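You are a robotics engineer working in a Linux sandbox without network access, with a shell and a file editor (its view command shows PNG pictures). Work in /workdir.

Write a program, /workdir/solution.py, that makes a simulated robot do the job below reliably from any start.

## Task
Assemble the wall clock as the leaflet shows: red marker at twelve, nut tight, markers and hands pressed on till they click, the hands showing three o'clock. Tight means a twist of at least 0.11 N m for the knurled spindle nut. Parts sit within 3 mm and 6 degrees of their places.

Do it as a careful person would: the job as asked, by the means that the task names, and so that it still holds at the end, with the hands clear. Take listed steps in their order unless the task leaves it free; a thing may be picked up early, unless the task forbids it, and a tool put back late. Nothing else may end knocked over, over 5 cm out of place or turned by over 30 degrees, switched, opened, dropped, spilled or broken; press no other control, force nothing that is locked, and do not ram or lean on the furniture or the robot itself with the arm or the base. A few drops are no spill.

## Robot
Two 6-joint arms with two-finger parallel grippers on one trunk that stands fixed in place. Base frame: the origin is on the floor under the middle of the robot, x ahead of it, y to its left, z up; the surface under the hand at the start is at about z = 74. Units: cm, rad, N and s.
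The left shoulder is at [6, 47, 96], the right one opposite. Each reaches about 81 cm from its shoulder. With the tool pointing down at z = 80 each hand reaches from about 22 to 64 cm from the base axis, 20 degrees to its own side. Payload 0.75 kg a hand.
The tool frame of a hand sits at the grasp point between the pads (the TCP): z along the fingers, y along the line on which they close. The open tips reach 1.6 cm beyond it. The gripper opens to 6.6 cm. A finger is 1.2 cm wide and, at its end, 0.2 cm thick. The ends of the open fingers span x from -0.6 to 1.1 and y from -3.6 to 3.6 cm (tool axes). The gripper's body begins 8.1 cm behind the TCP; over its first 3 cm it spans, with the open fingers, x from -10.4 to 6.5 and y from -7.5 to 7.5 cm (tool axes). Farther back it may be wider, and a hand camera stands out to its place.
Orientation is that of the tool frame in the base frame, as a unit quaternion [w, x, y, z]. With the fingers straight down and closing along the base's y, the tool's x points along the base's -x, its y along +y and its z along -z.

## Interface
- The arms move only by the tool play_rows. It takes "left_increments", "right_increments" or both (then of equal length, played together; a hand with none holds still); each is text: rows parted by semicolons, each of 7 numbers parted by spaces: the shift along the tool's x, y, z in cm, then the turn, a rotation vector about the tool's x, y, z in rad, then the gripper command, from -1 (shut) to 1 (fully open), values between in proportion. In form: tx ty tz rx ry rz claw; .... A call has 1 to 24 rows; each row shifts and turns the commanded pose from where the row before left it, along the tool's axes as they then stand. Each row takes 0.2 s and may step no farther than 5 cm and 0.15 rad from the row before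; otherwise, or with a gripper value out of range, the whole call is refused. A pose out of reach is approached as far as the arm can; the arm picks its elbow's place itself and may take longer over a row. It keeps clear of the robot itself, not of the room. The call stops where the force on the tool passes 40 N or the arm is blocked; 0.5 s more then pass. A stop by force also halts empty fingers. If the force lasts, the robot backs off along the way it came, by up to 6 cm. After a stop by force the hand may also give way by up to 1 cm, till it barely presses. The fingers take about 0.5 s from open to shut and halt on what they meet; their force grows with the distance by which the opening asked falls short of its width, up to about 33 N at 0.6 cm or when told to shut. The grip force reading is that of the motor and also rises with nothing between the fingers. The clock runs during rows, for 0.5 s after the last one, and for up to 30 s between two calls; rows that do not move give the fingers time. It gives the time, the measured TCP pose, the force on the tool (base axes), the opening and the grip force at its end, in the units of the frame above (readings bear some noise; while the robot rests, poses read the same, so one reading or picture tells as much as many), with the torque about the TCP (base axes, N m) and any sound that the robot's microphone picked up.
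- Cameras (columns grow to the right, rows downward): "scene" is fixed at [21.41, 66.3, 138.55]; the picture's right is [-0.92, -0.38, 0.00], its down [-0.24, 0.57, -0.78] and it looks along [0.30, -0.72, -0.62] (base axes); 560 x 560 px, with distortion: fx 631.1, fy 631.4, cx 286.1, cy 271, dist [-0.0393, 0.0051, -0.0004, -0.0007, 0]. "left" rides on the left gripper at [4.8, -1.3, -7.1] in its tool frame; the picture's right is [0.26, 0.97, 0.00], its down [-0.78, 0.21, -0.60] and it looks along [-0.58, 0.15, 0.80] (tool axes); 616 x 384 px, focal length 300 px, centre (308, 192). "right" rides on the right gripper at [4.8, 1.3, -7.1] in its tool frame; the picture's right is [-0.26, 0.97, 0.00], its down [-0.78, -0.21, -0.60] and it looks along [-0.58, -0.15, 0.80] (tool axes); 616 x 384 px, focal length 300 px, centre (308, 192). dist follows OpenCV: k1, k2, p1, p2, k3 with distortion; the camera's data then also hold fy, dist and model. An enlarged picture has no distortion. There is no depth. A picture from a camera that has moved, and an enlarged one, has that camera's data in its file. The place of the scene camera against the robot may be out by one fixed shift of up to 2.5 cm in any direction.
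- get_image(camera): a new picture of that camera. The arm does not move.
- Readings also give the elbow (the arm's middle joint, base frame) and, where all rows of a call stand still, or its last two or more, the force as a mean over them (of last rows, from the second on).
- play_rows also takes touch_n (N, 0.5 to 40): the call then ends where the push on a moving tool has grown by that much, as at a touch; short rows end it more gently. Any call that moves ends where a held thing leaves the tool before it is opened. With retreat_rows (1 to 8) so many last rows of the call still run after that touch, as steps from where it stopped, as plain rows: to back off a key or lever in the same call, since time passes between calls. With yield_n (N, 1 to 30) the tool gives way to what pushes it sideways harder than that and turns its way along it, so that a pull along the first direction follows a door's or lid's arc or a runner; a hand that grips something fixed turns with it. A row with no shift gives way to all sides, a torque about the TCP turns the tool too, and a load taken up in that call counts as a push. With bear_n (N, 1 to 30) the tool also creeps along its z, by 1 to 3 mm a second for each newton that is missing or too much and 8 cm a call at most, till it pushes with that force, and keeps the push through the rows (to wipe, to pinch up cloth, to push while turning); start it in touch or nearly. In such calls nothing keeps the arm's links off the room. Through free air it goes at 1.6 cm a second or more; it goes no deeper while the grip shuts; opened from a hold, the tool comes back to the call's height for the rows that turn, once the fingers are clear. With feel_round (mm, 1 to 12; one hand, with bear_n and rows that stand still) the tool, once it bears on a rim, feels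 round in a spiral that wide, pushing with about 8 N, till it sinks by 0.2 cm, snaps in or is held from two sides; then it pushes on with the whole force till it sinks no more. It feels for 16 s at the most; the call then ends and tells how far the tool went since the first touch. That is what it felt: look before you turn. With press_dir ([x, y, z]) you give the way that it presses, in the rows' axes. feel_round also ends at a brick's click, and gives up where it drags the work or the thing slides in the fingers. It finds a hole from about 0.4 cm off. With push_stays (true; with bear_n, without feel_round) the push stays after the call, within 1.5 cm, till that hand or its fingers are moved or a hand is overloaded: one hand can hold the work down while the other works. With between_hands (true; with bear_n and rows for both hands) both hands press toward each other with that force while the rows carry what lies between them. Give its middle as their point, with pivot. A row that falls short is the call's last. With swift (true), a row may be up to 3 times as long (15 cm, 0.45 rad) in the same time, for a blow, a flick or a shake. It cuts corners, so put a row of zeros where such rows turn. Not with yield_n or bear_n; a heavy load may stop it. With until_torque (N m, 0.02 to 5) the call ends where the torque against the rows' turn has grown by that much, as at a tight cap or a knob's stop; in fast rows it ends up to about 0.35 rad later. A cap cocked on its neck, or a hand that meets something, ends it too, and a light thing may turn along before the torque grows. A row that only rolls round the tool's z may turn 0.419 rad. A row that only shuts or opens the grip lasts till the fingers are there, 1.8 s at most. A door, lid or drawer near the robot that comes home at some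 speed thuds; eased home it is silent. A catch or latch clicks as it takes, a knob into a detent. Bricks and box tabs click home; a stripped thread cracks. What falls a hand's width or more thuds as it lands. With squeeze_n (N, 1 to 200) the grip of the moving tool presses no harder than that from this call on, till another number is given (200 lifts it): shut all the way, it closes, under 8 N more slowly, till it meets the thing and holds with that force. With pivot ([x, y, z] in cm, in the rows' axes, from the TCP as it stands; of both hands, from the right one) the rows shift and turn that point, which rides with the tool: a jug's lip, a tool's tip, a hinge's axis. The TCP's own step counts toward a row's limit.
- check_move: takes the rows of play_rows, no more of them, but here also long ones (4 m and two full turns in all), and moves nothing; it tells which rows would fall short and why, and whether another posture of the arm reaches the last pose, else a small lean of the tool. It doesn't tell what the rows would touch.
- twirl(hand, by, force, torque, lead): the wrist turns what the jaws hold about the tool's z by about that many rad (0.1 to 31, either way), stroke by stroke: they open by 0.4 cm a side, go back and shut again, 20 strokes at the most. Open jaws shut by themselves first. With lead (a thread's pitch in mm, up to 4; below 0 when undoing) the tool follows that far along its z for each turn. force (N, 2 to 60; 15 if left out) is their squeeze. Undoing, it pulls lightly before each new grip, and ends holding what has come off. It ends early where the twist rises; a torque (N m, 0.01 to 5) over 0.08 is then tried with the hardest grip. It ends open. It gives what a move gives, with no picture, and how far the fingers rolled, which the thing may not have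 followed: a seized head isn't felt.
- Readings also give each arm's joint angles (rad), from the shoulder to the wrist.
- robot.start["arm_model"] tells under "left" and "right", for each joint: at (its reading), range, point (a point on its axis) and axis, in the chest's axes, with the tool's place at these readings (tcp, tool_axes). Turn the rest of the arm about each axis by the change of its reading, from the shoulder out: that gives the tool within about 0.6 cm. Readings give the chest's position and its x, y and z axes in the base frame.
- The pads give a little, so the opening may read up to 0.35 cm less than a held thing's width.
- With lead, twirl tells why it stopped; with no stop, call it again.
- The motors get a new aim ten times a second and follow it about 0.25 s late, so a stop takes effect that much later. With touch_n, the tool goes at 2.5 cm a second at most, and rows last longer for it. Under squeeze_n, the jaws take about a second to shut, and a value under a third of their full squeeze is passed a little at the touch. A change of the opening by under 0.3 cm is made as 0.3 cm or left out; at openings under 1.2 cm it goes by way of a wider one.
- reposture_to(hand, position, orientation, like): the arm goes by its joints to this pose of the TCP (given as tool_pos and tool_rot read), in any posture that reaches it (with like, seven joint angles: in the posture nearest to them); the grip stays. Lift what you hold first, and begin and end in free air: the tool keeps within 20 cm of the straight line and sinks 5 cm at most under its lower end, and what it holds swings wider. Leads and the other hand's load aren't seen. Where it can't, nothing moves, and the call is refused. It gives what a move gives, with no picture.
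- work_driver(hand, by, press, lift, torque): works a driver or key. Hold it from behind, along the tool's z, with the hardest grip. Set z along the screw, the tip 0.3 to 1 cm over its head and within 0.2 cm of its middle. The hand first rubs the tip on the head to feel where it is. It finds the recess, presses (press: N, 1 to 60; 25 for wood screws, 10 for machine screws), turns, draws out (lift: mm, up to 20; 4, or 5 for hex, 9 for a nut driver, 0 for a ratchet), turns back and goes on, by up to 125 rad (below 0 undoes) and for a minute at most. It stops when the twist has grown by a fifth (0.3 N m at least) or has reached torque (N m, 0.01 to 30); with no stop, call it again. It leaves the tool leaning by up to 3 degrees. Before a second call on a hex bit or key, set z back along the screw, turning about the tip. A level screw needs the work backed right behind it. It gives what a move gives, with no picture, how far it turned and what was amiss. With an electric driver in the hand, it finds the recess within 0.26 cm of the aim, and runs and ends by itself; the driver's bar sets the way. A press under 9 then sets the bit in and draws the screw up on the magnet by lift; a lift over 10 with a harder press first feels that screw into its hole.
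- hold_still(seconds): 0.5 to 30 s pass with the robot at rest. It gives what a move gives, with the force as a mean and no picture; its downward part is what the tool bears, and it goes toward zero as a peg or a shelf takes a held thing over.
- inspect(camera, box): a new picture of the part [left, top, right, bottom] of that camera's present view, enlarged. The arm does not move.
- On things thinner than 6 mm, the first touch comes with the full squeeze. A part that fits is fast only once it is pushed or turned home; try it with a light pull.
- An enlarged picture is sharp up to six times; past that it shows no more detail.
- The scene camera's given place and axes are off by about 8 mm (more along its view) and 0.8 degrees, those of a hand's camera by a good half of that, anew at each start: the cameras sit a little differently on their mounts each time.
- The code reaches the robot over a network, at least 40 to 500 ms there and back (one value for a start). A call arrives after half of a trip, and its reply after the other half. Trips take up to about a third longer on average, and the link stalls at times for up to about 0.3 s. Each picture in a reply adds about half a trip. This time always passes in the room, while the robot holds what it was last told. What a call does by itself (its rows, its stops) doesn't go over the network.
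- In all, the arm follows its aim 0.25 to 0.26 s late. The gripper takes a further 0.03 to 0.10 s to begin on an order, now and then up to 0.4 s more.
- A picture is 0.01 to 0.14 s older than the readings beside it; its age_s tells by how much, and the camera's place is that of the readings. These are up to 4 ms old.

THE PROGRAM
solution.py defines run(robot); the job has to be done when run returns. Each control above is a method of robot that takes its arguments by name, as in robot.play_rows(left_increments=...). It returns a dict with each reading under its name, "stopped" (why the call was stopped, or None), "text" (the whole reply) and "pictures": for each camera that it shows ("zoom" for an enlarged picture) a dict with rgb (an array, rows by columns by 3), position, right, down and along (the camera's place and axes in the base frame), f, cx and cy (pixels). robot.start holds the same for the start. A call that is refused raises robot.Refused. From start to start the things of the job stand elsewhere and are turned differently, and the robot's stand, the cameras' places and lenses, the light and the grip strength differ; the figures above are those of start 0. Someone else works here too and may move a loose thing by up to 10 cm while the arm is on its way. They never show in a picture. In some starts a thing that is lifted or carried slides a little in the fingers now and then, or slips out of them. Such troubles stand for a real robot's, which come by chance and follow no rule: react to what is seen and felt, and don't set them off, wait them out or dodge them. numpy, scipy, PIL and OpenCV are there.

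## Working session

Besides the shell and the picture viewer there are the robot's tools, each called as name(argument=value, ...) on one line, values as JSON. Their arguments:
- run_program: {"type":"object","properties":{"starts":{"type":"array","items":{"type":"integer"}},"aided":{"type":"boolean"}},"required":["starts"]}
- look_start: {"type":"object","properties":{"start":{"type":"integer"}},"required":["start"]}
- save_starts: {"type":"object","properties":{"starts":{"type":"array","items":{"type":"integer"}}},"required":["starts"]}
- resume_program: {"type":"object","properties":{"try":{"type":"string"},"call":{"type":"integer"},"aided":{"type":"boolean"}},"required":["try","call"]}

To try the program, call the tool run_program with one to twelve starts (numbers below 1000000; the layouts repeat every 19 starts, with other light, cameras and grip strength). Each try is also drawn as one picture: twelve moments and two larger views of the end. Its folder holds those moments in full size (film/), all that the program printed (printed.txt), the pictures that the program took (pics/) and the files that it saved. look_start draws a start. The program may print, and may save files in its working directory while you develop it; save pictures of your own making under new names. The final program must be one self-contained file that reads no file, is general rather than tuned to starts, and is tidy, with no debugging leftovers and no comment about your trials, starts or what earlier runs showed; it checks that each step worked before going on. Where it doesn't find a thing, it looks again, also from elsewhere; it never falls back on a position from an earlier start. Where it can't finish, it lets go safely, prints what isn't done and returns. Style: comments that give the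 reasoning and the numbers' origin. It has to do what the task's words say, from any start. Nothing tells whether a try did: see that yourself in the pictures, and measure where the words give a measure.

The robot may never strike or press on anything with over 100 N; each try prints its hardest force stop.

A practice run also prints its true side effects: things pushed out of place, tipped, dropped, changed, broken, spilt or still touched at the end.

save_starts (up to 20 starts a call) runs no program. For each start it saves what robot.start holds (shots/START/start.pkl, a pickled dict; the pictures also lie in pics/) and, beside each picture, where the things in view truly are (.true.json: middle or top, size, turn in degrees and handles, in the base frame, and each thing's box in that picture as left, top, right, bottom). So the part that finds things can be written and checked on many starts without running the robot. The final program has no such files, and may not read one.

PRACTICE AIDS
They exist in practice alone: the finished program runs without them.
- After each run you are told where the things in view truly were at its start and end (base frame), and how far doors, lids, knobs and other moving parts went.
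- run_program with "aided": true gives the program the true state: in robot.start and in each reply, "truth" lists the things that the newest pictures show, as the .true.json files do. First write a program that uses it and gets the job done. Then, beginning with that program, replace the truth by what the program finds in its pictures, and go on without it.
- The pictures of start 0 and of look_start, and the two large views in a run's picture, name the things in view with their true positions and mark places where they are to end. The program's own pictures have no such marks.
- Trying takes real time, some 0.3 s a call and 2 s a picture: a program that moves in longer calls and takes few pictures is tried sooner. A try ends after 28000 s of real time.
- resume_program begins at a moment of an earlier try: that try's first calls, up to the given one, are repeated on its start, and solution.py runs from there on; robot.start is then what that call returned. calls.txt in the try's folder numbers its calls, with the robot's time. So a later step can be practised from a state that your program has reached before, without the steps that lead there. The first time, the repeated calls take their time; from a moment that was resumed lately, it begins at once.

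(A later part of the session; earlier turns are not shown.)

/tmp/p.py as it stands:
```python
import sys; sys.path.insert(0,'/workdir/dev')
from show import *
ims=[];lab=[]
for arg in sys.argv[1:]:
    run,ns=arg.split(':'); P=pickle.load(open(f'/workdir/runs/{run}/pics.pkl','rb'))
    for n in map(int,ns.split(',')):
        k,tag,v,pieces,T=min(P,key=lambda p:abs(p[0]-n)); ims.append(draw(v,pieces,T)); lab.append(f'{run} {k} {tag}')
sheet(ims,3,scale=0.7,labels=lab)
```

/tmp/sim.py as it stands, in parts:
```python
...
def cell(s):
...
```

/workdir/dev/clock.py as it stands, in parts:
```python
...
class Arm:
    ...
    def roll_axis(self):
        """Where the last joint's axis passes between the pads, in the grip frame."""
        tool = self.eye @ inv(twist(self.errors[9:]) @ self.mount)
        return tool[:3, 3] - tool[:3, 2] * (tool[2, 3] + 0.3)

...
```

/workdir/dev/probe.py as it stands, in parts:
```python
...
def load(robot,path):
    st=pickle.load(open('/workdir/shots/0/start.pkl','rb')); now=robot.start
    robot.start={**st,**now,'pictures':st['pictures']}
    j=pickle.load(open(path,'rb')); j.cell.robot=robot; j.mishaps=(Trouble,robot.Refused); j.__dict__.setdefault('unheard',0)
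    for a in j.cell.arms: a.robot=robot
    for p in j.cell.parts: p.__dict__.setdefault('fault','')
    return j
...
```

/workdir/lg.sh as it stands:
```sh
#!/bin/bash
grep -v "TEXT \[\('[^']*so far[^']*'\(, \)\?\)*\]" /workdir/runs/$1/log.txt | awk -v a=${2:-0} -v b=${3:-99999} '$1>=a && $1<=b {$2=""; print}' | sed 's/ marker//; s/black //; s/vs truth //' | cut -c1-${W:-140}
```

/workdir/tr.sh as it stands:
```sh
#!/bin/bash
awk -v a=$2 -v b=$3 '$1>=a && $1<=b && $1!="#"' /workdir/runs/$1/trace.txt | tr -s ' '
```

run_program(starts=[19,21,24,26,28,30,32,35], aided=true)

```text
start 19: the program ran to its end; ended at 1702 s after 1267 calls; force stops 0; side effects: none; picture: runs/045_start19/film.png
truly, at the start (base frame, cm): terrazzo clock dial middle [49.3, -5.9, 78.0], turned -91.0 degrees; centre rosette middle [61.9, 10.0, 76.3], turned -91.0 degrees; round hour marker middle [41.8, 10.1, 75.7], turned -31.0 degrees; round hour marker middle [46.0, 31.8, 75.7], turned 119.0 degrees; yellow square hour marker middle [51.6, 23.0, 76.6], turned -91.0 degrees; round hour marker middle [50.4, 8.4, 75.7], turned 13.0 degrees; round hour marker middle [51.5, 17.8, 76.6], turned -91.0 degrees; green square hour marker middle [51.1, -24.4, 76.6], turned -91.0 degrees; round hour marker middle [41.1, -21.5, 75.7], turned -43.0 degrees; round hour marker middle [40.0, -28.5, 75.7], turned -66.0 degrees; blue square hour marker middle [37.9, 17.8, 75.8], turned -143.0 degrees; round hour marker middle [54.4, -31.9, 75.7], turned -90.0 degrees; round hour marker middle [51.0, -34.8, 76.6], turned -91.0 degrees; red square hour marker middle [42.0, -37.3, 75.8], turned -66.0 degrees; knurled spindle nut middle [62.0, 18.5, 76.4], turned -91.0 degrees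; short hour hand middle [62.5, -20.3, 76.3], turned -56.0 degrees
truly, at the end (base frame, cm): terrazzo clock dial middle [49.7, -5.0, 78.0], turned -90.0 degrees; centre rosette middle [49.6, -4.9, 77.9], turned -57.0 degrees; round hour marker middle [41.9, -9.4, 77.7], turned 101.0 degrees; round hour marker middle [45.2, 2.8, 77.7], turned 101.0 degrees; yellow square hour marker middle [49.6, -14.0, 77.7], turned -90.0 degrees; round hour marker middle [57.5, -0.5, 77.7], turned -93.0 degrees; round hour marker middle [41.9, -0.4, 77.7], turned -94.0 degrees; round hour marker middle [45.2, -12.7, 77.7], turned 139.0 degrees; round hour marker middle [57.5, -9.5, 77.7], turned -117.0 degrees; blue square hour marker middle [49.8, 4.0, 77.7], turned -180.0 degrees; round hour marker middle [54.2, 2.8, 77.7], turned -177.0 degrees; round hour marker middle [54.2, -12.8, 77.7], turned -31.0 degrees; red square hour marker middle [58.7, -5.0, 77.7], turned -92.0 degrees; knurled spindle nut middle [49.7, -5.0, 78.8], turned -63.0 degrees; short hour hand middle [62.5, -20.2, 76.3], turned -56.0 degrees; long minute hand middle [62.7, -33.0, 76.5], turned -156.0 degrees
1020 Trying again (nut): it slipped out of the fingers
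1266 Giving up: too many mishaps in one step
1267 Not done: brass nut, black hour hand, teal minute hand
calls 1267 robot s 1701.7 real 1680 cpu 127 rss 681

start 21: the program ran to its end; ended at 1383 s after 1007 calls; force stops 0; side effects: none; picture: runs/045_start21/film.png
truly, at the start (base frame, cm): terrazzo clock dial middle [48.9, -5.5, 78.0], turned -88.0 degrees; centre rosette middle [61.0, 10.9, 76.3], turned -88.0 degrees; round hour marker middle [38.8, 8.3, 75.7], turned 24.0 degrees; round hour marker middle [40.5, 29.2, 75.7], turned -36.0 degrees; yellow square hour marker middle [51.6, 26.9, 75.8], turned 10.0 degrees; round hour marker middle [50.4, 13.1, 76.6], turned -88.0 degrees; round hour marker middle [54.0, 18.7, 75.7], turned 85.0 degrees; green square hour marker middle [51.6, -20.7, 75.8], turned -172.0 degrees; round hour marker middle [45.2, -20.9, 75.7], turned 92.0 degrees; round hour marker middle [41.0, -28.4, 75.7], turned 92.0 degrees; blue square hour marker middle [40.1, 17.2, 75.8], turned -20.0 degrees; round hour marker middle [58.5, -31.0, 75.7], turned 33.0 degrees; round hour marker middle [51.7, -34.3, 76.6], turned -88.0 degrees; red square hour marker middle [46.2, -34.4, 76.6], turned -88.0 degrees; knurled spindle nut middle [60.8, 19.4, 76.4], turned -88.0 degrees; short hour hand middle [62.7, -19.3, 76.3], turned -53.0 degrees
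truly, at the end (base frame, cm): terrazzo clock dial middle [48.9, -5.5, 78.0], turned -88.0 degrees; centre rosette middle [49.0, -5.4, 77.9], turned 166.0 degrees; round hour marker middle [44.2, 2.2, 77.7], turned 103.0 degrees; round hour marker middle [53.2, 2.5, 77.7], turned 102.0 degrees; yellow square hour marker middle [49.2, -14.5, 77.7], turned -90.0 degrees; round hour marker middle [41.0, -1.2, 77.7], turned -114.0 degrees; round hour marker middle [56.6, -0.7, 77.7], turned -165.0 degrees; green square hour marker middle [39.9, -5.7, 77.7], turned -179.0 degrees; round hour marker middle [41.3, -10.2, 77.7], turned -107.0 degrees; round hour marker middle [56.8, -9.7, 77.7], turned -97.0 degrees; blue square hour marker middle [48.7, 3.5, 77.7], turned -178.0 degrees; round hour marker middle [44.6, -13.4, 77.7], turned 163.0 degrees; round hour marker middle [53.6, -13.1, 77.7], turned -12.0 degrees; red square hour marker middle [57.9, -5.2, 77.7], turned -178.0 degrees; knurled spindle nut middle [48.9, -5.5, 78.8], turned -155.0 degrees; short hour hand middle [49.0, -7.0, 79.9], turned -86.0 degrees
1007 The clock is assembled and shows three o'clock.
calls 1007 robot s 1382.9 real 1329 cpu 119 rss 616

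start 24: the program ran to its end; ended at 1292 s after 970 calls; force stops 0; side effects: none; picture: runs/045_start24/film.png
truly, at the start (base frame, cm): terrazzo clock dial middle [49.9, -8.4, 78.0], turned -90.0 degrees; centre rosette middle [62.4, 7.6, 76.3], turned -90.0 degrees; round hour marker middle [46.4, 10.1, 76.6], turned -90.0 degrees; round hour marker middle [44.8, 26.2, 75.7], turned -5.0 degrees; yellow square hour marker middle [55.1, 29.5, 75.8], turned 28.0 degrees; round hour marker middle [51.9, 10.1, 76.6], turned -90.0 degrees; round hour marker middle [60.4, 21.5, 75.7], turned 107.0 degrees; green square hour marker middle [51.9, -26.9, 76.6], turned -90.0 degrees; round hour marker middle [42.7, -23.9, 75.7], turned -154.0 degrees; round hour marker middle [46.4, -32.1, 76.6], turned -90.0 degrees; blue square hour marker middle [46.4, 15.3, 76.6], turned -90.0 degrees; round hour marker middle [55.6, -33.3, 75.7], turned -34.0 degrees; round hour marker middle [51.9, -37.3, 76.6], turned -90.0 degrees; red square hour marker middle [39.0, -35.3, 75.8], turned 13.0 degrees; knurled spindle nut middle [62.4, 16.1, 76.4], turned -90.0 degrees; short hour hand middle [63.3, -22.6, 76.3], turned -55.0 degrees
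truly, at the end (base frame, cm): terrazzo clock dial middle [49.9, -8.4, 78.0], turned -90.0 degrees; centre rosette middle [49.9, -8.4, 77.9], turned 117.0 degrees; round hour marker middle [45.4, -0.6, 77.7], turned -64.0 degrees; round hour marker middle [54.4, -0.6, 77.7], turned 78.0 degrees; yellow square hour marker middle [49.9, -17.4, 77.7], turned -90.0 degrees; round hour marker middle [42.1, -3.9, 77.7], turned -113.0 degrees; round hour marker middle [42.1, -12.9, 77.7], turned 80.0 degrees; green square hour marker middle [40.9, -8.4, 77.7], turned -89.0 degrees; round hour marker middle [45.4, -16.2, 77.7], turned 175.0 degrees; round hour marker middle [57.7, -12.9, 77.7], turned -127.0 degrees; blue square hour marker middle [49.9, 0.6, 77.7], turned -90.0 degrees; round hour marker middle [57.7, -3.9, 77.7], turned -94.0 degrees; round hour marker middle [54.4, -16.2, 77.7], turned -23.0 degrees; red square hour marker middle [58.9, -8.4, 77.7], turned -90.0 degrees; knurled spindle nut middle [49.9, -8.4, 78.8], turned 161.0 degrees; short hour hand middle [49.9, -9.9, 79.9], turned -87.0 degrees
970 The clock is assembled and shows three o'clock.
calls 970 robot s 1291.7 real 1240 cpu 120 rss 811

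start 26: the program ran to its end; ended at 1448 s after 1019 calls; force stops 0; side effects: none; picture: runs/045_start26/film.png
truly, at the start (base frame, cm): terrazzo clock dial middle [48.1, -11.5, 78.0], turned 83.0 degrees; centre rosette middle [66.8, 8.6, 76.3], turned -89.0 degrees; round hour marker middle [49.7, 6.2, 75.7], turned 41.0 degrees; round hour marker middle [44.0, 23.0, 75.7], turned -141.0 degrees; yellow square hour marker middle [56.4, 28.0, 75.8], turned 8.0 degrees; round hour marker middle [56.2, 6.4, 75.7], turned 28.0 degrees; round hour marker middle [59.9, 15.5, 75.7], turned -19.0 degrees; green square hour marker middle [56.8, -26.0, 76.6], turned -89.0 degrees; round hour marker middle [44.1, -26.4, 75.7], turned -47.0 degrees; round hour marker middle [47.9, -31.5, 75.7], turned -90.0 degrees; blue square hour marker middle [43.7, 18.1, 75.8], turned 86.0 degrees; round hour marker middle [56.8, -31.2, 76.6], turned -89.0 degrees; round hour marker middle [61.1, -36.4, 75.7], turned -17.0 degrees; red square hour marker middle [51.4, -36.5, 76.6], turned -89.0 degrees; knurled spindle nut middle [66.7, 17.1, 76.4], turned -89.0 degrees; short hour hand middle [68.1, -21.7, 76.3], turned -54.0 degrees
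truly, at the end (base frame, cm): terrazzo clock dial middle [48.1, -11.5, 78.0], turned 83.0 degrees; centre rosette middle [48.1, -11.5, 77.9], turned -25.0 degrees; round hour marker middle [40.9, -6.0, 77.7], turned -158.0 degrees; yellow square hour marker middle [49.2, -2.6, 77.7], turned 173.0 degrees; round hour marker middle [39.8, -15.0, 77.7], turned -176.0 degrees; round hour marker middle [42.6, -18.6, 77.7], turned -168.0 degrees; green square hour marker middle [57.0, -12.6, 77.7], turned 172.0 degrees; round hour marker middle [56.4, -8.0, 77.7], turned -127.0 degrees; round hour marker middle [51.5, -19.8, 77.7], turned -170.0 degrees; blue square hour marker middle [46.9, -20.4, 77.7], turned -98.0 degrees; round hour marker middle [44.6, -3.2, 77.7], turned -74.0 degrees; round hour marker middle [55.2, -16.9, 77.7], turned -116.0 degrees; knurled spindle nut middle [48.1, -11.5, 78.8], turned 19.0 degrees; short hour hand middle [48.3, -10.0, 79.9], turned 82.0 degrees; long minute hand middle [45.3, -11.1, 81.0], turned 83.0 degrees
771 Trying again (nut): it is not seen to sit still in the fingers
1019 The clock is assembled and shows three o'clock.
calls 1019 robot s 1448.0 real 1322 cpu 131 rss 617

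start 28: the program ran to its end; ended at 1254 s after 915 calls; force stops 0; side effects: none; picture: runs/045_start28/film.png
truly, at the start (base frame, cm): terrazzo clock dial middle [43.3, -6.3, 77.9], turned 6.0 degrees; centre rosette middle [67.3, 6.8, 76.3], turned -91.0 degrees; round hour marker middle [47.1, 8.8, 75.7], turned -71.0 degrees; round hour marker middle [47.5, 27.5, 75.7], turned 97.0 degrees; yellow square hour marker middle [62.3, 24.1, 75.8], turned 62.0 degrees; round hour marker middle [56.8, 9.4, 76.6], turned -91.0 degrees; round hour marker middle [61.8, 16.5, 75.7], turned -120.0 degrees; green square hour marker middle [56.5, -27.6, 76.6], turned -91.0 degrees; round hour marker middle [42.3, -28.8, 75.7], turned -20.0 degrees; round hour marker middle [43.1, -32.1, 75.7], turned 1.0 degrees; blue square hour marker middle [47.7, 18.9, 75.8], turned 95.0 degrees; round hour marker middle [56.4, -32.8, 76.6], turned -91.0 degrees; round hour marker middle [56.4, -38.0, 76.6], turned -91.0 degrees; red square hour marker middle [43.3, -36.2, 75.8], turned 40.0 degrees; knurled spindle nut middle [67.4, 15.3, 76.4], turned -91.0 degrees; short hour hand middle [67.9, -23.4, 76.3], turned -56.0 degrees
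truly, at the end (base frame, cm): terrazzo clock dial middle [43.1, -6.4, 77.9], turned 7.0 degrees; centre rosette middle [43.1, -6.3, 77.7], turned -62.0 degrees; round hour marker middle [34.9, -2.8, 77.3], turned 175.0 degrees; round hour marker middle [50.3, -1.0, 77.8], turned -177.0 degrees; yellow square hour marker middle [52.1, -5.3, 77.9], turned 97.0 degrees; round hour marker middle [46.7, 1.9, 77.7], turned -72.0 degrees; round hour marker middle [48.6, -13.6, 77.7], turned -66.0 degrees; green square hour marker middle [44.2, -15.3, 77.6], turned -82.0 degrees; round hour marker middle [36.0, -11.8, 77.3], turned -34.0 degrees; round hour marker middle [39.6, -14.7, 77.4], turned -177.0 degrees; blue square hour marker middle [34.2, -7.5, 77.3], turned -85.0 degrees; round hour marker middle [37.7, 0.8, 77.4], turned -5.0 degrees; round hour marker middle [51.4, -9.9, 77.8], turned -17.0 degrees; red square hour marker middle [42.1, 2.6, 77.5], turned -173.0 degrees; knurled spindle nut middle [43.1, -6.4, 78.6], turned -69.0 degrees; short hour hand middle [44.6, -6.2, 79.8], turned 8.0 degrees
829 Trying again (hour hand): the fingers shut to 0.0 cm
915 The clock is assembled and shows three o'clock.
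calls 915 robot s 1254.2 real 1187 cpu 110 rss 567

start 30: the program did not end by itself; ended at 253 s after 207 calls; force stops 0; side effects: none; picture: runs/045_start30/film.png
truly, at the start (base frame, cm): terrazzo clock dial middle [49.9, -8.4, 78.0], turned -90.0 degrees; centre rosette middle [62.4, 7.6, 76.3], turned -90.0 degrees; round hour marker middle [43.5, 7.9, 75.7], turned 179.0 degrees; round hour marker middle [45.8, 24.6, 75.7], turned -43.0 degrees; yellow square hour marker middle [57.6, 20.5, 75.8], turned -179.0 degrees; round hour marker middle [53.9, 6.4, 75.7], turned -77.0 degrees; round hour marker middle [51.9, 15.3, 76.6], turned -90.0 degrees; green square hour marker middle [51.9, -26.9, 76.6], turned -90.0 degrees; round hour marker middle [46.4, -26.9, 76.6], turned -90.0 degrees; round hour marker middle [43.4, -28.7, 75.7], turned -35.0 degrees; blue square hour marker middle [38.4, 19.1, 75.8], turned 26.0 degrees; round hour marker middle [57.8, -32.4, 75.7], turned -24.0 degrees; round hour marker middle [58.4, -37.2, 75.7], turned -34.0 degrees; red square hour marker middle [46.4, -37.3, 76.6], turned -90.0 degrees; knurled spindle nut middle [62.4, 16.1, 76.4], turned -90.0 degrees; short hour hand middle [63.3, -22.6, 76.3], turned -55.0 degrees
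truly, at the end (base frame, cm): terrazzo clock dial middle [49.9, -8.4, 78.0], turned -90.0 degrees; centre rosette middle [62.4, 7.6, 76.3], turned -90.0 degrees; round hour marker middle [43.5, 7.9, 75.7], turned 179.0 degrees; round hour marker middle [45.8, 24.6, 75.7], turned -43.0 degrees; yellow square hour marker middle [57.6, 20.5, 75.8], turned -179.0 degrees; round hour marker middle [53.9, 6.4, 75.7], turned -77.0 degrees; round hour marker middle [51.9, 15.3, 76.6], turned -90.0 degrees; green square hour marker middle [51.9, -26.9, 76.6], turned -90.0 degrees; round hour marker middle [46.4, -26.9, 76.6], turned -90.0 degrees; round hour marker middle [43.4, -28.7, 75.7], turned -35.0 degrees; blue square hour marker middle [38.4, 19.1, 75.8], turned 26.0 degrees; round hour marker middle [57.8, -32.4, 75.7], turned -24.0 degrees; round hour marker middle [58.4, -37.2, 75.7], turned -34.0 degrees; red square hour marker middle [46.4, -37.3, 76.6], turned -90.0 degrees; knurled spindle nut middle [62.4, 16.1, 76.4], turned -90.0 degrees; short hour hand middle [63.3, -22.6, 76.3], turned -55.0 degrees

start 32: the program ran to its end; ended at 1419 s after 875 calls; force stops 0; side effects: none; picture: runs/045_start32/film.png
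truly, at the start (base frame, cm): terrazzo clock dial middle [41.0, -1.8, 78.0], turned -66.0 degrees; centre rosette middle [61.0, 14.3, 76.3], turned -91.0 degrees; round hour marker middle [34.6, 22.7, 75.2], turned 142.0 degrees; round hour marker middle [42.5, 32.4, 75.7], turned -56.0 degrees; yellow square hour marker middle [50.7, 31.2, 75.8], turned -29.0 degrees; round hour marker middle [50.5, 16.9, 76.6], turned -91.0 degrees; round hour marker middle [50.6, 22.1, 76.6], turned -91.0 degrees; green square hour marker middle [50.2, -20.1, 76.6], turned -91.0 degrees; round hour marker middle [44.7, -20.1, 76.6], turned -91.0 degrees; round hour marker middle [41.3, -25.8, 75.7], turned -133.0 degrees; blue square hour marker middle [36.3, 24.1, 75.8], turned 140.0 degrees; round hour marker middle [50.1, -25.3, 76.6], turned -91.0 degrees; round hour marker middle [55.0, -29.2, 75.7], turned -29.0 degrees; red square hour marker middle [37.9, -29.1, 75.8], turned -25.0 degrees; knurled spindle nut middle [61.1, 22.8, 76.4], turned -91.0 degrees; short hour hand middle [61.6, -16.0, 76.3], turned -56.0 degrees
truly, at the end (base frame, cm): terrazzo clock dial middle [41.1, -1.7, 78.0], turned -66.0 degrees; centre rosette middle [41.1, -1.8, 77.9], turned 26.0 degrees; round hour marker middle [41.9, 7.2, 77.7], turned 121.0 degrees; round hour marker middle [40.2, -10.7, 77.7], turned 173.0 degrees; yellow square hour marker middle [44.8, -9.9, 77.7], turned -66.0 degrees; round hour marker middle [46.3, 5.6, 77.7], turned -152.0 degrees; round hour marker middle [32.1, -0.8, 77.7], turned -52.0 degrees; green square hour marker middle [32.9, -5.4, 77.7], turned -65.0 degrees; round hour marker middle [33.7, 3.5, 77.7], turned -5.0 degrees; round hour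 marker middle [50.0, -2.6, 77.7], turned -107.0 degrees; blue square hour marker middle [37.3, 6.5, 77.7], turned -157.0 degrees; round hour marker middle [48.4, -7.0, 77.7], turned -35.0 degrees; round hour marker middle [35.8, -9.0, 77.7], turned 76.0 degrees; red square hour marker middle [49.3, 2.0, 77.7], turned 115.0 degrees; knurled spindle nut middle [41.1, -1.7, 78.8], turned -123.0 degrees; short hour hand middle [41.7, -3.1, 79.9], turned -66.0 degrees
875 The clock is assembled and shows three o'clock.
calls 875 robot s 1418.5 real 1270 cpu 106 rss 504

start 35: the program ran to its end; ended at 4802 s after 3051 calls; force stops 0; side effects: none; picture: runs/045_start35/film.png
truly, at the start (base frame, cm): terrazzo clock dial middle [39.4, -0.5, 77.9], turned 8.0 degrees; centre rosette middle [61.5, 15.1, 76.3], turned -90.0 degrees; round hour marker middle [44.8, 13.6, 75.7], turned -133.0 degrees; round hour marker middle [45.3, 32.0, 75.7], turned 143.0 degrees; yellow square hour marker middle [54.1, 28.6, 75.8], turned 112.0 degrees; round hour marker middle [51.0, 17.6, 76.6], turned -90.0 degrees; round hour marker middle [51.0, 22.8, 76.6], turned -90.0 degrees; green square hour marker middle [50.7, -19.4, 76.6], turned -90.0 degrees; round hour marker middle [36.2, -19.5, 75.7], turned 150.0 degrees; round hour marker middle [39.1, -25.1, 75.7], turned 80.0 degrees; blue square hour marker middle [39.9, 19.4, 75.8], turned -47.0 degrees; round hour marker middle [50.7, -24.6, 76.6], turned -90.0 degrees; round hour marker middle [53.6, -32.4, 75.7], turned -73.0 degrees; red square hour marker middle [39.6, -29.1, 75.8], turned -101.0 degrees; knurled spindle nut middle [61.5, 23.6, 76.4], turned -90.0 degrees; short hour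 hand middle [62.1, -15.2, 76.3], turned -55.0 degrees
truly, at the end (base frame, cm): terrazzo clock dial middle [39.2, -0.5, 77.9], turned 7.0 degrees; centre rosette middle [39.2, -0.6, 77.8], turned -18.0 degrees; round hour marker middle [30.9, 3.0, 77.4], turned 33.0 degrees; round hour marker middle [42.7, 7.8, 77.7], turned -171.0 degrees; yellow square hour marker middle [48.1, 0.6, 77.8], turned 97.0 degrees; round hour marker middle [46.4, 5.0, 77.8], turned -137.0 degrees; round hour marker middle [32.1, -6.0, 77.4], turned 178.0 degrees; green square hour marker middle [40.4, -9.4, 77.6], turned -82.0 degrees; round hour marker middle [47.5, -4.0, 77.8], turned -58.0 degrees; round hour marker middle [35.8, -8.8, 77.5], turned 134.0 degrees; blue square hour marker middle [30.3, -1.7, 77.4], turned 97.0 degrees; round hour marker middle [33.8, 6.6, 77.5], turned 13.0 degrees; round hour marker middle [44.7, -7.7, 77.7], turned -24.0 degrees; red square hour marker middle [38.1, 8.4, 77.6], turned -173.0 degrees; knurled spindle nut middle [39.2, -0.5, 78.7], turned -86.0 degrees; short hour hand middle [40.2, -1.7, 79.9], turned -49.0 degrees
349 Trying again (square): it has turned in the fingers
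907 Trying again (hour hand): the right arm was held back (stopped in row 1 (right hand): the held thing left the tool; the commanded pose is now the measured one)
908 Trying again (hour hand): it slipped out of the fingers
1170 Trying again (hour hand): the black hour hand was not found
1403 Trying again (hour hand): the black hour hand was not found
1640 Trying again (hour hand): there is no room to take it
1896 Trying again (hour hand): the black hour hand was not found
2126 Trying again (hour hand): the black hour hand was not found
2369 Trying again (hour hand): the black hour hand was not found
2584 Trying again (hour hand): the black hour hand was not found
2819 Trying again (hour hand): the black hour hand was not found
3049 Trying again (hour hand): the black hour hand was not found
3049 Giving up: too many mishaps in one step
3051 Not done: black hour hand, teal minute hand
calls 3051 robot s 4801.6 real 3994 cpu 515 rss 651
```

```bash
cd /workdir; ./lg.sh 045_start19 | awk '/FIT brass nut/{f=1} f' | head -60; ./lg.sh 045_start35 870 1660 | head -40
```

```text
800  FIT brass nut try 1
800  move brass nut left from [62.1 18.6 76.2] tilt 0 hold 52
803  see True moved -1 1 0 1.00 [0 3 -2] tilt 0/0
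807  down True [-1. 0.9 -0.2] F -10 2 5 calls 4 q2 1.21
812  inhand True [-0.6 -0.1 2.1] [-0.2 2.3 0.2] 0.65 w 2.22
821  enter [-0. 0.1 1. ] F -3 8 4 pushes 0 calls 9 q2 1.06 q4 0.70 tilt 54 hour 5
828  gauge [ 0.8 -1.42] [1 2 -10] tilt 0/0
837  down True [ 0.1 -0.3 -1.8] F -10 -10 3 calls 6 q2 0.90
974  TEXT ['stopped in row 2 (right hand): the held thing left the tool; the commanded pose is now the measured one']
975  TEXT ['stopped in row 1 (right hand): the held thing left the tool; the commanded pose is now the measured one']
1001  screw False calls 173
1001  FIT brass nut try 2
1005  dial True 5 8 1 [ 0.1 -0. 0.4]
1006  gauge [ 0.21 -1.22] [1 2 -2] tilt 0/0
1013  down True [ 0.3 -0.3 -1.8] F -6 -6 3 calls 5 q2 0.88
1020  !! Trying again (nut): it slipped out of the fingers
1022  search None []
1022  searched None 0 views
1022  FIT brass nut try 3
1027  gauge [ 0.17 -0.63] [1 2 -2] tilt 0/0
1034  down True [-0.7 0.2 -2. ] F -6 -6 2 calls 5 q2 0.87
1044  screw True calls 17
1049  gauge [ 0.16 -0.62] [1 2 -2] tilt 0/0
1049  search None []
1049  searched None 0 views
1049  FIT brass nut try 4
1053  gauge [ 0.16 -0.85] [1 2 -2] tilt 0/0
1059  down True [-0.2 0.4 0.5] F 2 2 3 calls 4 q2 0.87
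1073  screw True calls 20
1078  gauge [ 0.17 -1.69] [1 2 -2] tilt 0/0
1078  search None []
1078  searched None 0 views
1078  FIT brass nut try 5
1082  gauge [0.17 3.3 ] [1 2 -2] tilt 0/0
1088  down True [-0.5 -0.2 -1.3] F 0 0 1 calls 4 q2 0.89
1096  screw True calls 14
1101  gauge [ 0.15 -3.35] [1 2 -2] tilt 0/0
1101  search None []
1101  searched None 0 views
1101  FIT brass nut try 6
1105  gauge [ 0.18 -3.88] [1 2 -2] tilt 0/0
1111  down True [ 0.7 -0. 0.7] F 0 -1 2 calls 4 q2 0.89
1120  screw True calls 15
1125  gauge [0.16 0.92] [1 2 -2] tilt 0/0
1125  search None []
1125  searched None 0 views
1125  FIT brass nut try 7
1129  gauge [0.17 2.49] [1 2 -2] tilt 0/0
1137  down True [-0.5 0.2 -2. ] F 1 0 5 calls 6 q2 0.88
1147  screw True calls 18
1152  gauge [0.15 0.88] [1 2 -2] tilt 0/0
1152  search None []
1152  searched None 0 views
1152  FIT brass nut try 8
1156  gauge [ 0.17 -1.68] [1 2 -2] tilt 0/0
1162  down True [ 0.1 0.4 -1.3] F 0 0 3 calls 4 q2 0.87
1174  screw True calls 18
1179  gauge [ 0.18 -0.08] [1 2 -2] tilt 0/0
1179  search None []
1179  searched None 0 views
872  gauge [ 0.1 -1.66] [-1 -2 -5] tilt 0/1
872  FIT hour hand try 1
872  move hour hand right from [ 60.9 -14.5 75.8] tilt 0 hold -29
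875  see True moved 0 0 0 1.00 [-4 -5 -5] tilt 0/0
888  down True [-1.5 -0.7 -1.2] F -7 -4 4 calls 13 q2 1.03
893  inhand True [-1.3 0.2 0.6] [-0.2 0.4 -5.3] 0.99 w 1.24
896  inhand True [-0.1 0. 0.2] [ 0.1 -0.2 -0.1] 0.95 w 1.24
904  enter [-0.2 0.3 3.2] F 1 1 6 pushes 0 calls 8 q2 1.09 q4 1.16 tilt 29 hour 5
905  inhand True [ 0.1 -0.1 0.1] [-1.2 1.1 -3.7] 0.89 w 1.22
907  TEXT ['stopped in row 1 (right hand): the held thing left the tool; the commanded pose is now the measured one']
907  !! Trying again (hour hand): the right arm was held back (stopped in row 1 (right hand): the held thing left the tool; the commanded po
908  !! Trying again (hour hand): it slipped out of the fingers
910  search [39.42 -0.89 86.22] ['hour hand']
1170  searched None 58 views
1170  MISSING hour hand
1170  !! Trying again (hour hand): the hour hand was not found
1170  search None ['hour hand']
1403  searched None 54 views
1403  MISSING hour hand
1403  !! Trying again (hour hand): the hour hand was not found
1403  search None ['hour hand']
1640  searched None 55 views
1640  hour hand [40.4 -1.1 77.4] [12 -6 -25] tilt 0/1
1640  FIT hour hand try 2
1640  !! Trying again (hour hand): there is no room to take it
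1640  search [40.38 -1.14 77.37] ['hour hand']
```

```bash
cd /workdir; ./tr.sh 045_start35 876 911; grep -n "HEARD" runs/045_start35/log.txt | tail -4; python3 /tmp/p.py 045_start35:875,893,896,905
```

```text
 876 r follow cmd 4 0 -9 | mv 1 0 -12 | dqc -2 22 -6 13 -27 | lag -5 -4 -15 9 -9 -10 | F -11 -5 2 q2 1.02 z 78.74 w 2.21 tq 0.04 
 877 r follow cmd 2 0 -14 | mv 4 0 -14 | dqc 0 24 5 12 -36 | lag -5 -8 -7 12 -7 -10 | F -10 -5 2 q2 1.03 z 77.38 w 2.21 tq 0.00 
 878 r follow cmd -2 0 -8 | mv -1 0 -6 | dqc 0 12 1 4 -3 | lag -4 -6 -7 8 -4 -4 | F -6 -1 2 q2 1.03 z 76.77 w 2.21 tq 0.03 
 879 r follow cmd -1 0 -7 | mv 1 0 -4 | dqc 0 12 1 4 -6 | lag -3 -1 -11 0 8 4 | F 3 1 3 q2 1.03 z 76.38 w 2.21 tq 0.04 
 880 r follow cmd -2 -1 -4 | mv -2 -1 -6 | dqc 0 5 0 -3 7 | lag -4 -4 -9 6 6 0 | F -7 -3 1 q2 1.03 z 75.80 w 2.21 tq -0.03 
 881 r follow cmd 0 1 16 | mv -1 0 12 | dqc -1 -29 4 -2 16 | lag -3 -8 -13 -1 7 5 | F -5 -2 1 q2 1.03 z 76.99 w 2.21 tq -0.02 
 882 r follow cmd 1 0 -3 | mv 0 0 0 | dqc 0 6 1 4 -13 | lag -3 -2 -14 5 -2 -1 | F -2 -2 3 q2 1.03 z 76.96 w 2.21 tq 0.02 
 883 r follow cmd 1 0 -8 | mv 2 1 -6 | dqc 0 15 1 11 -20 | lag -3 3 -18 -3 8 6 | F 4 1 2 q2 1.04 z 76.40 w 2.21 tq 0.02 
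 884 r follow cmd -1 -1 -4 | mv -2 -1 -7 | dqc 0 6 0 -3 2 | lag -3 -2 -20 -7 7 12 | F -9 -4 4 q2 1.04 z 75.70 w 2.21 tq -0.01 
 885 r follow cmd 1 1 20 | mv 2 -2 15 | dqc 1 -31 -12 -27 34 | lag 1 -12 -11 3 -3 5 | F -12 -5 1 q2 1.02 z 77.21 w 2.21 tq -0.01 
 886 r follow cmd 0 3 -4 | mv 2 3 2 | dqc 0 10 1 28 -11 | lag 0 -3 -8 6 -2 1 | F 2 0 3 q2 1.02 z 77.44 w 2.21 tq 0.00 
 887 r follow cmd -2 -1 -9 | mv -2 -1 -10 | dqc 0 13 1 0 1 | lag 0 -5 -8 5 0 -2 | F -4 -2 2 q2 1.03 z 76.48 w 2.21 tq -0.03 
 888 r follow cmd 0 0 -4 | mv -1 -1 -5 | dqc 0 7 0 5 -8 | lag 0 -6 -8 9 -6 -7 | F -7 -4 4 q2 1.03 z 75.96 w 2.21 tq 0.01 
 889 r open_to cmd 0 0 0 | mv 1 -1 0 | dqc 0 0 0 0 0 | lag 2 -9 -4 8 -6 -4 | F -7 -4 2 q2 1.03 z 75.94 w 1.24 tq 0.00 
 890 r lift cmd 4 0 59 | mv -1 -2 28 | dqc -2 -101 -1 -35 56 | lag 1 -55 -11 2 5 4 | F 5 1 -4 q2 1.03 z 78.78 w 1.24 tq -0.02 
 891 r follow cmd -223 137 25 | mv -213 139 58 | dqc 341 -73 30 87 428 | lag 3 -8 -3 7 5 -3 | F 2 2 2 q2 1.05 z 84.59 w 1.24 tq 0.01 
 894 r follow cmd 1 -1 0 | mv -2 0 -2 | dqc -4 -4 11 7 -10 | lag -2 -12 -3 5 -3 1 | F 4 5 2 q2 1.07 z 84.39 w 1.24 tq 0.05 
 897 r follow cmd 3 1 -15 | mv 2 2 -11 | dqc -1 24 8 8 -33 | lag -2 -8 6 8 -13 -8 | F -1 0 2 q2 1.07 z 83.30 w 1.24 tq 0.07 
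 898 r follow cmd 0 -1 -9 | mv 1 1 -8 | dqc 0 11 8 0 -13 | lag -2 -7 5 3 -4 -6 | F 1 1 3 q2 1.08 z 82.52 w 1.24 tq 0.00 
 899 r follow cmd -1 -2 -8 | mv 0 -1 -9 | dqc 0 11 7 -3 -7 | lag -2 -11 10 2 -7 -7 | F 0 1 3 q2 1.09 z 81.64 w 1.24 tq -0.01 
 900 r follow cmd 0 0 -5 | mv 0 0 -4 | dqc 0 6 3 1 -7 | lag -2 -10 12 4 -9 -9 | F 0 1 2 q2 1.09 z 81.24 w 1.24 tq -0.03 
 901 r follow cmd 0 0 -4 | mv 0 0 -4 | dqc 0 7 3 4 -8 | lag -2 -9 13 10 -12 -10 | F 2 2 3 q2 1.10 z 80.84 w 1.24 tq -0.03 
 902 r follow cmd 0 1 -4 | mv -1 0 -4 | dqc 0 7 3 8 -9 | lag -3 -8 10 12 -9 -10 | F -1 -2 4 q2 1.10 z 80.40 w 1.24 tq 0.04 
 903 r follow cmd 0 0 -4 | mv 0 0 -5 | dqc 0 7 3 3 -11 | lag -2 -9 10 9 -11 -9 | F 0 0 4 q2 1.10 z 79.94 w 1.24 tq 0.02 
 904 r follow cmd 0 0 -2 | mv 0 0 -2 | dqc 0 3 1 0 -5 | lag -1 -10 12 5 -14 -5 | F 1 1 6 q2 1.10 z 79.76 w 1.22 tq 0.02 
 906 r lift cmd 3 3 47 | mv -1 -1 14 | dqc -1 -74 -19 -10 45 | lag -1 -56 -11 1 8 3 | F 1 3 -6 q2 1.08 z 81.16 w 1.24 tq -0.00 
 907 r follow cmd -4 -4 -23 | mv 1 1 12 | dqc 1 34 11 -4 -2 | lag 0 0 0 0 0 0 | F 1 -1 0 q2 1.09 z 82.35 w 0.00 tq -0.05 
 908 r lift cmd 2 2 59 | mv 1 0 39 | dqc 0 -90 -32 -14 59 | lag 2 -36 -1 0 -2 3 | F 0 1 -4 q2 1.06 z 86.22 w 0.00 tq 0.03 
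 909 r open_to cmd 0 0 0 | mv 0 0 1 | dqc 0 0 0 0 0 | lag 1 -35 1 1 -2 3 | F 2 3 -4 q2 1.06 z 86.32 w 2.20 tq -0.00 
 910 r lift cmd 0 -1 40 | mv -1 -1 39 | dqc -1 -45 -52 -14 68 | lag 1 -29 -13 -3 4 8 | F -1 0 -5 q2 1.01 z 90.23 w 2.20 tq 0.01 
 911 l open_to cmd 0 0 0 | mv -1 1 -5 | dqc 0 0 0 0 0 | lag -1 -5 -16 0 10 0 | F -1 0 0 q2 1.92 z 97.96 w 0.00 tq -0.02 
113: 554  894.8    HEARD ['heard: snap']
127: 601  979.0    HEARD ['heard: snap']
139: 646 1052.2    HEARD ['heard: snap']
151: 698 1135.3    HEARD ['heard: snap']
```

View /workdir/pics/m.png

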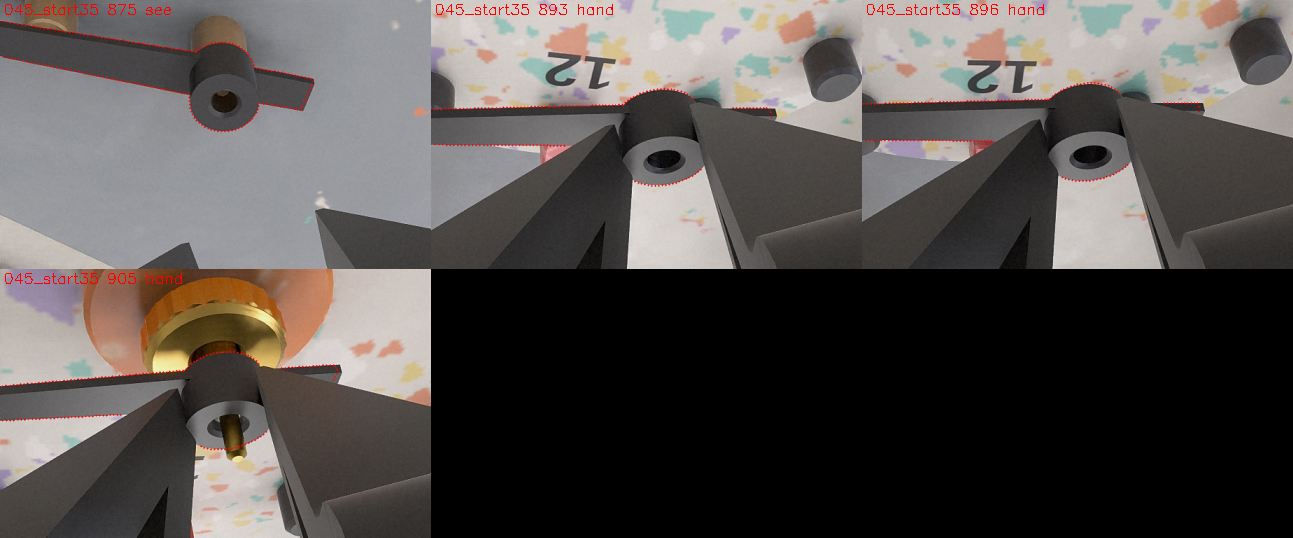

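```bash
cd /workdir; ./tr.sh 045_start19 838 1001 | awk '{print $1,$3,$5,$6,$7,"mv",$10,$11,$12,"lag",$22,$23,$24,$25,$26,$27,"F",$30,$31,$32,"z",$36,"w",$38,"tq",$40}' | awk 'NR<12 || NR>95' ; for r in runs/04[1345]*/log.txt; do awk '/screw True/{f=1} f&&/gauge/{print; exit}' $r | awk -v r=$r '{print $4,$5}' | tr -d '[' | awk '{printf "%s ", $1}'; done; echo; grep -h "screw" runs/04[1345]*/log.txt | grep -v 045_start19 | awk '{printf "%s/%s ", $4,$6}'
```

```text
838 roll 0 0 0 mv 0 1 -1 lag -3 -7 1 3 -13 3 F -2 -1 6 z 78.31 w 2.30 tq 0.07
839 roll 0 0 0 mv -6 9 1 lag -17 -10 10 -12 -13 -25 F -2 3 7 z 78.37 w 3.24 tq -0.11
840 follow 6 -10 -1 mv 13 -17 0 lag -3 -6 1 0 -4 0 F 0 0 3 z 78.36 w 3.20 tq 0.01
841 follow -6 8 2 mv -5 4 0 lag 2 -8 -1 3 -9 2 F -8 -9 1 z 78.37 w 3.20 tq 0.01
842 follow -1 4 1 mv -2 5 0 lag 1 -13 9 -1 -19 -3 F -3 -4 1 z 78.41 w 3.20 tq 0.02
843 follow 1 -1 0 mv 2 0 0 lag 0 -15 12 2 -12 -3 F 2 2 2 z 78.42 w 3.20 tq -0.02
844 follow -1 -1 0 mv 0 0 0 lag 0 -15 11 2 -3 -2 F 3 2 4 z 78.40 w 3.20 tq 0.03
845 follow -1 -1 0 mv -2 -2 0 lag 0 -12 5 1 -2 -2 F -5 -4 1 z 78.37 w 3.20 tq 0.02
846 follow 1 1 0 mv 0 0 0 lag -1 -12 4 0 -7 -2 F -4 -4 2 z 78.36 w 3.20 tq -0.00
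847 follow 1 1 0 mv 0 0 0 lag 0 -12 5 -1 -12 -1 F -4 -6 2 z 78.36 w 3.20 tq -0.03
848 follow 1 1 0 mv 1 1 0 lag 0 -13 7 -1 -12 -1 F 6 5 5 z 78.38 w 3.20 tq -0.01
933 follow -1 0 0 mv 0 1 0 lag -5 -21 10 8 -13 -8 F 2 2 1 z 78.44 w 3.24 tq 0.01
934 follow -1 -1 0 mv 0 0 0 lag -5 -21 8 8 -4 -8 F 2 2 0 z 78.40 w 3.20 tq 0.01
935 follow -1 -1 0 mv -1 -1 0 lag -4 -20 5 5 -3 -7 F -4 -3 1 z 78.37 w 3.20 tq 0.01
936 roll 0 0 0 mv -1 0 0 lag -4 -21 8 -3 -8 10 F -3 -1 0 z 78.39 w 2.34 tq -0.00
937 roll 0 0 0 mv 0 0 0 lag -5 -22 8 -2 -8 -18 F 3 5 0 z 78.34 w 3.24 tq 0.03
938 follow 2 -1 0 mv 0 0 0 lag -5 -21 7 -5 -10 -7 F -6 -4 1 z 78.35 w 3.24 tq -0.05
939 follow 1 0 0 mv 1 -1 0 lag -5 -22 9 -1 -14 -5 F -4 -4 0 z 78.35 w 3.24 tq -0.02
940 follow 0 1 0 mv 0 0 0 lag -5 -22 10 2 -17 -7 F -5 -5 0 z 78.35 w 3.24 tq -0.02
941 follow 0 1 0 mv 0 0 0 lag -4 -21 7 3 -15 -6 F 0 1 2 z 78.36 w 3.24 tq -0.02
942 follow -1 1 0 mv 1 1 0 lag -4 -22 9 8 -11 -8 F 5 5 2 z 78.36 w 3.24 tq 0.03
943 follow -1 0 0 mv 0 0 0 lag -1 -21 5 1 -2 -3 F 9 8 5 z 78.33 w 3.20 tq 0.02
944 follow -1 0 0 mv -2 -1 0 lag -1 -20 6 5 -8 -5 F -6 -6 1 z 78.37 w 3.20 tq 0.08
945 follow 1 1 0 mv 0 1 0 lag -1 -20 6 4 -12 -6 F 2 2 2 z 78.37 w 3.24 tq -0.00
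946 roll 0 0 0 mv 1 0 0 lag 0 -22 7 4 -9 5 F -6 -7 0 z 78.36 w 2.30 tq 0.04
947 roll 0 0 0 mv -1 1 0 lag -2 -21 7 1 -8 -10 F -5 -4 0 z 78.38 w 3.20 tq -0.02
948 follow 1 -1 0 mv 0 0 0 lag -1 -21 8 -7 -8 0 F 1 1 1 z 78.38 w 3.20 tq -0.01
949 follow 1 -1 0 mv 0 -1 0 lag -3 -19 3 -5 -3 1 F 0 -1 1 z 78.38 w 3.20 tq 0.01
950 roll 0 0 0 mv 0 0 0 lag -3 -21 7 0 -7 12 F -6 -4 0 z 78.40 w 2.38 tq 0.06
951 roll 0 0 0 mv 0 0 0 lag -4 -22 11 4 -12 -15 F -4 -4 0 z 78.40 w 3.16 tq -0.02
952 follow 0 1 0 mv 0 0 0 lag -2 -20 4 5 -7 -10 F 8 7 7 z 78.35 w 3.20 tq -0.00
953 follow 0 1 0 mv 0 0 0 lag -2 -20 5 10 -9 -12 F 2 1 4 z 78.36 w 3.20 tq 0.03
954 follow 0 1 0 mv 0 2 2 lag -3 -18 8 7 -12 -6 F -6 -5 1 z 78.59 w 3.16 tq 0.02
955 follow 0 -1 0 mv 0 0 0 lag -2 -19 9 -2 -10 -4 F 2 3 0 z 78.58 w 3.16 tq 0.01
956 follow 0 -1 0 mv 0 -1 0 lag -2 -21 13 -3 -13 0 F -8 -8 0 z 78.54 w 3.16 tq -0.01
957 roll 0 0 0 mv 1 -1 0 lag -2 -20 10 1 -9 3 F 6 4 5 z 78.51 w 2.30 tq 0.04
958 roll 0 0 0 mv -3 1 -2 lag -5 -20 3 -3 -7 -21 F 2 4 4 z 78.33 w 3.24 tq -0.04
959 follow 2 -1 0 mv 1 0 0 lag -6 -21 6 -7 -13 -7 F 4 6 5 z 78.36 w 3.24 tq -0.03
960 follow 1 0 0 mv 0 0 0 lag -8 -20 5 -7 -14 -4 F -4 -1 4 z 78.36 w 3.24 tq 0.00
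961 follow 1 0 0 mv 1 -1 0 lag -8 -20 3 -8 -15 -1 F -3 -2 2 z 78.34 w 3.24 tq -0.03
962 roll 0 0 0 mv 4 -2 2 lag -4 -20 9 1 -13 19 F 4 4 3 z 78.50 w 2.34 tq 0.11
963 roll 0 0 0 mv 0 0 -1 lag -3 -22 9 -1 -9 -15 F 3 2 2 z 78.41 w 3.24 tq -0.03
964 follow -5 0 -7 mv -2 0 1 lag 0 -8 9 2 -11 -6 F 3 2 2 z 78.49 w 3.24 tq -0.04
965 follow -2 2 0 mv -1 0 -1 lag 1 -6 -1 8 -2 0 F 7 6 11 z 78.35 w 3.24 tq 0.03
966 roll -1 -1 -4 mv -1 1 0 lag 0 0 0 0 0 0 F 0 2 1 z 78.30 w 2.34 tq -0.11
967 roll 0 0 0 mv -4 5 0 lag -9 0 1 -8 1 5 F 4 6 2 z 78.37 w 3.24 tq -0.05
968 follow 6 -4 6 mv 4 -5 0 lag -8 -7 -3 -9 2 16 F 0 1 -2 z 78.37 w 3.20 tq -0.04
969 open_to 0 0 0 mv 2 -4 0 lag -2 -6 -5 -6 0 17 F -3 -3 0 z 78.37 w 2.15 tq -0.03
970 roll 0 0 0 mv 0 -1 0 lag -1 -5 -7 -3 -1 29 F -4 -2 1 z 78.36 w 2.11 tq 0.14
971 roll 0 0 0 mv 0 0 0 lag -1 -6 -5 -2 -4 35 F -1 -1 -1 z 78.35 w 2.11 tq 0.18
972 roll 0 0 0 mv 0 0 0 lag -1 -6 -5 -1 -6 38 F -8 -7 0 z 78.32 w 2.11 tq 0.21
973 roll 0 0 0 mv 0 -3 0 lag 1 -7 -4 4 -19 20 F -13 -14 0 z 78.30 w 1.76 tq -0.06
974 roll 0 -9 -6 mv 3 -4 0 lag 0 0 0 0 0 0 F -2 -1 0 z 78.33 w 0.00 tq -0.01
975 roll 0 0 0 mv 0 0 0 lag 0 0 0 0 0 0 F -2 -2 -1 z 78.34 w 0.00 tq 0.00
976 roll 0 0 0 mv 0 0 0 lag 0 0 0 0 0 9 F 5 5 1 z 78.34 w 0.00 tq -0.00
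977 roll 0 0 0 mv 0 0 0 lag 0 0 -1 3 0 6 F 5 3 0 z 78.32 w 0.00 tq 0.03
978 roll 0 0 0 mv 0 0 -1 lag 1 0 -5 1 5 8 F 4 2 2 z 78.20 w 0.00 tq 0.08
979 roll 0 0 0 mv 0 0 0 lag 1 -1 -3 1 2 10 F 2 2 1 z 78.18 w 0.00 tq 0.03
980 roll 0 0 0 mv 0 0 0 lag 1 1 -8 2 8 9 F 7 6 3 z 78.16 w 0.00 tq 0.05
981 roll 0 0 0 mv 0 0 0 lag 1 -1 -4 1 2 9 F 5 4 2 z 78.15 w 0.00 tq 0.02
982 roll 0 0 0 mv 0 0 0 lag 1 0 -7 2 4 9 F 1 2 1 z 78.15 w 0.00 tq 0.02
983 roll 0 0 0 mv 0 0 0 lag 1 0 -5 2 3 10 F 7 6 2 z 78.15 w 0.00 tq 0.03
984 roll 0 0 0 mv 0 0 0 lag 1 -1 -4 2 1 6 F -7 -6 0 z 78.17 w 0.00 tq 0.00
985 roll 0 0 0 mv 0 0 1 lag 2 2 -6 -1 5 6 F 3 2 0 z 78.25 w 0.00 tq -0.01
986 roll 0 0 0 mv 0 0 0 lag 2 1 -4 1 3 4 F 1 1 -1 z 78.25 w 0.00 tq 0.02
987 roll 0 0 0 mv 0 0 0 lag 1 0 -2 1 2 6 F -2 -2 0 z 78.25 w 0.00 tq -0.00
988 roll 0 0 0 mv 0 0 0 lag 1 0 -3 1 3 11 F 2 2 0 z 78.26 w 0.00 tq 0.00
989 roll 0 0 0 mv -1 0 1 lag 1 2 -1 -1 -4 10 F 2 1 -1 z 78.41 w 0.00 tq -0.00
990 roll 0 0 0 mv 0 0 0 lag 1 1 2 1 -7 11 F 0 -1 0 z 78.43 w 0.00 tq 0.01
991 roll 0 0 0 mv 0 0 1 lag 1 0 6 2 -7 7 F -4 -4 0 z 78.49 w 0.00 tq 0.01
992 roll 0 0 0 mv 0 0 0 lag 1 1 3 2 -2 5 F 2 1 2 z 78.49 w 0.00 tq 0.01
993 roll 0 0 0 mv -1 0 -1 lag 1 1 1 1 -4 5 F -1 0 0 z 78.40 w 0.00 tq 0.04
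994 roll 0 0 0 mv 0 0 0 lag 1 0 2 -1 -5 10 F 5 5 1 z 78.39 w 0.00 tq 0.04
995 roll 0 0 0 mv 0 1 -1 lag 0 0 -2 -1 3 9 F 7 6 0 z 78.30 w 0.00 tq 0.02
996 roll 0 0 0 mv 0 -1 -1 lag 1 0 -6 1 4 8 F 8 7 2 z 78.17 w 0.00 tq 0.01
997 roll 0 0 0 mv 0 0 0 lag 1 1 -8 1 7 8 F 0 -1 1 z 78.18 w 0.00 tq 0.05
998 roll 0 0 0 mv 0 0 0 lag 2 1 -8 -1 4 11 F 2 1 4 z 78.17 w 0.00 tq 0.04
999 roll 0 0 0 mv 0 0 0 lag 1 1 -7 1 1 11 F -5 -6 0 z 78.19 w 0.00 tq 0.09
1000 open_to 0 0 0 mv 4 -9 0 lag 16 -2 -2 8 -18 8 F -8 -13 0 z 78.15 w 3.08 tq 0.07
1001 lift 8 -7 59 mv 1 1 42 lag 1 -30 -5 -2 -2 0 F -1 -1 -5 z 82.37 w 3.20 tq -0.01
0.07 0.04 0.07 0.05 0.06 0.06 0.09 0.08 0.1 0.08 0.1 0.09 0.06 0.09 0.21 0.09 0.07 0.09 0.16 0.1 0.09 0.1 0.09 0.1 0.1 
True/105 True/80 True/117 True/100 True/128 True/98 True/106 True/115 True/91 True/89 True/94 False/143 True/28 True/86 True/74 False/137 True/24 True/18 True/84 True/86 False/159 True/17 False/173 True/17 True/20 True/14 True/15 True/18 True/18 True/22 True/15 True/23 True/122 True/87 True/99 True/111 True/101 True/99 
```

```bash
cd /workdir; cat > /tmp/n.py <<'E'
import sys; sys.path.insert(0,'/workdir/dev')
from show import *
for d in sorted(glob.glob('/workdir/runs/04[1-9]_*/')):
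    L=open(d+'log.txt').read().split('\n'); sc=[l for l in L if ' screw ' in l]
    if not sc: continue
    j=pickle.load(open(sorted(glob.glob(d+'job_*.pkl'))[0],'rb')); n1=int(sc[0].split()[0]); n0=n1-int(sc[0].split()[-1])
    tr=[l for l in open(d+'trace.txt') if l[0]!='#' and n0<int(l.split()[0])<n1]; side=tr[-1].split()[1]; a=j.cell.arms[side=='r']
    mv=np.array([[float(x) for x in l.split('| mv')[1].split('|')[0].split()] for l in tr if l.split()[2]=='roll'])
    after=[l.split('dial')[1] for l in L if ' dial True' in l and n1<int(l.split()[0])<n1+8]
    q2=tr[10].split('q2')[1].split()[0]
    print(d[14:-1],side,'axis',(a.roll_axis()*10).round(1)[:2],'q2',q2,sc[0].split()[3],'calls',n1-n0,'roll mv rms %.1f max %.1f'%(np.sqrt((mv[:,:2]**2).sum(1).mean()),norm(mv[:,:2],axis=1).max()),after)
E
python3 /tmp/n.py
```

```text
041_start0 r axis [-3.5 -0.5] q2 0.91 True calls 105 roll mv rms 3.0 max 9.2 []
041_start10 r axis [-3.9 -0.6] q2 1.13 True calls 80 roll mv rms 1.1 max 2.8 []
041_start11 r axis [-3.3 -0.2] q2 0.90 True calls 117 roll mv rms 3.7 max 12.2 []
041_start2 r axis [-3.3 -0. ] q2 0.91 True calls 100 roll mv rms 4.0 max 12.0 []
041_start5 r axis [-3.5 -0.1] q2 0.91 True calls 128 roll mv rms 2.7 max 8.1 []
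041_start8 r axis [-3.7 -0.2] q2 1.53 True calls 98 roll mv rms 1.3 max 5.1 []Traceback (most recent call last):
  File "/tmp/n.py", line 4, in <module>
    L=open(d+'log.txt').read().split('\n'); sc=[l for l in L if ' screw ' in l]
      ~~~~^^^^^^^^^^^^^
FileNotFoundError: [Errno 2] No such file or directory: '/workdir/runs/042_start6/log.txt'
```

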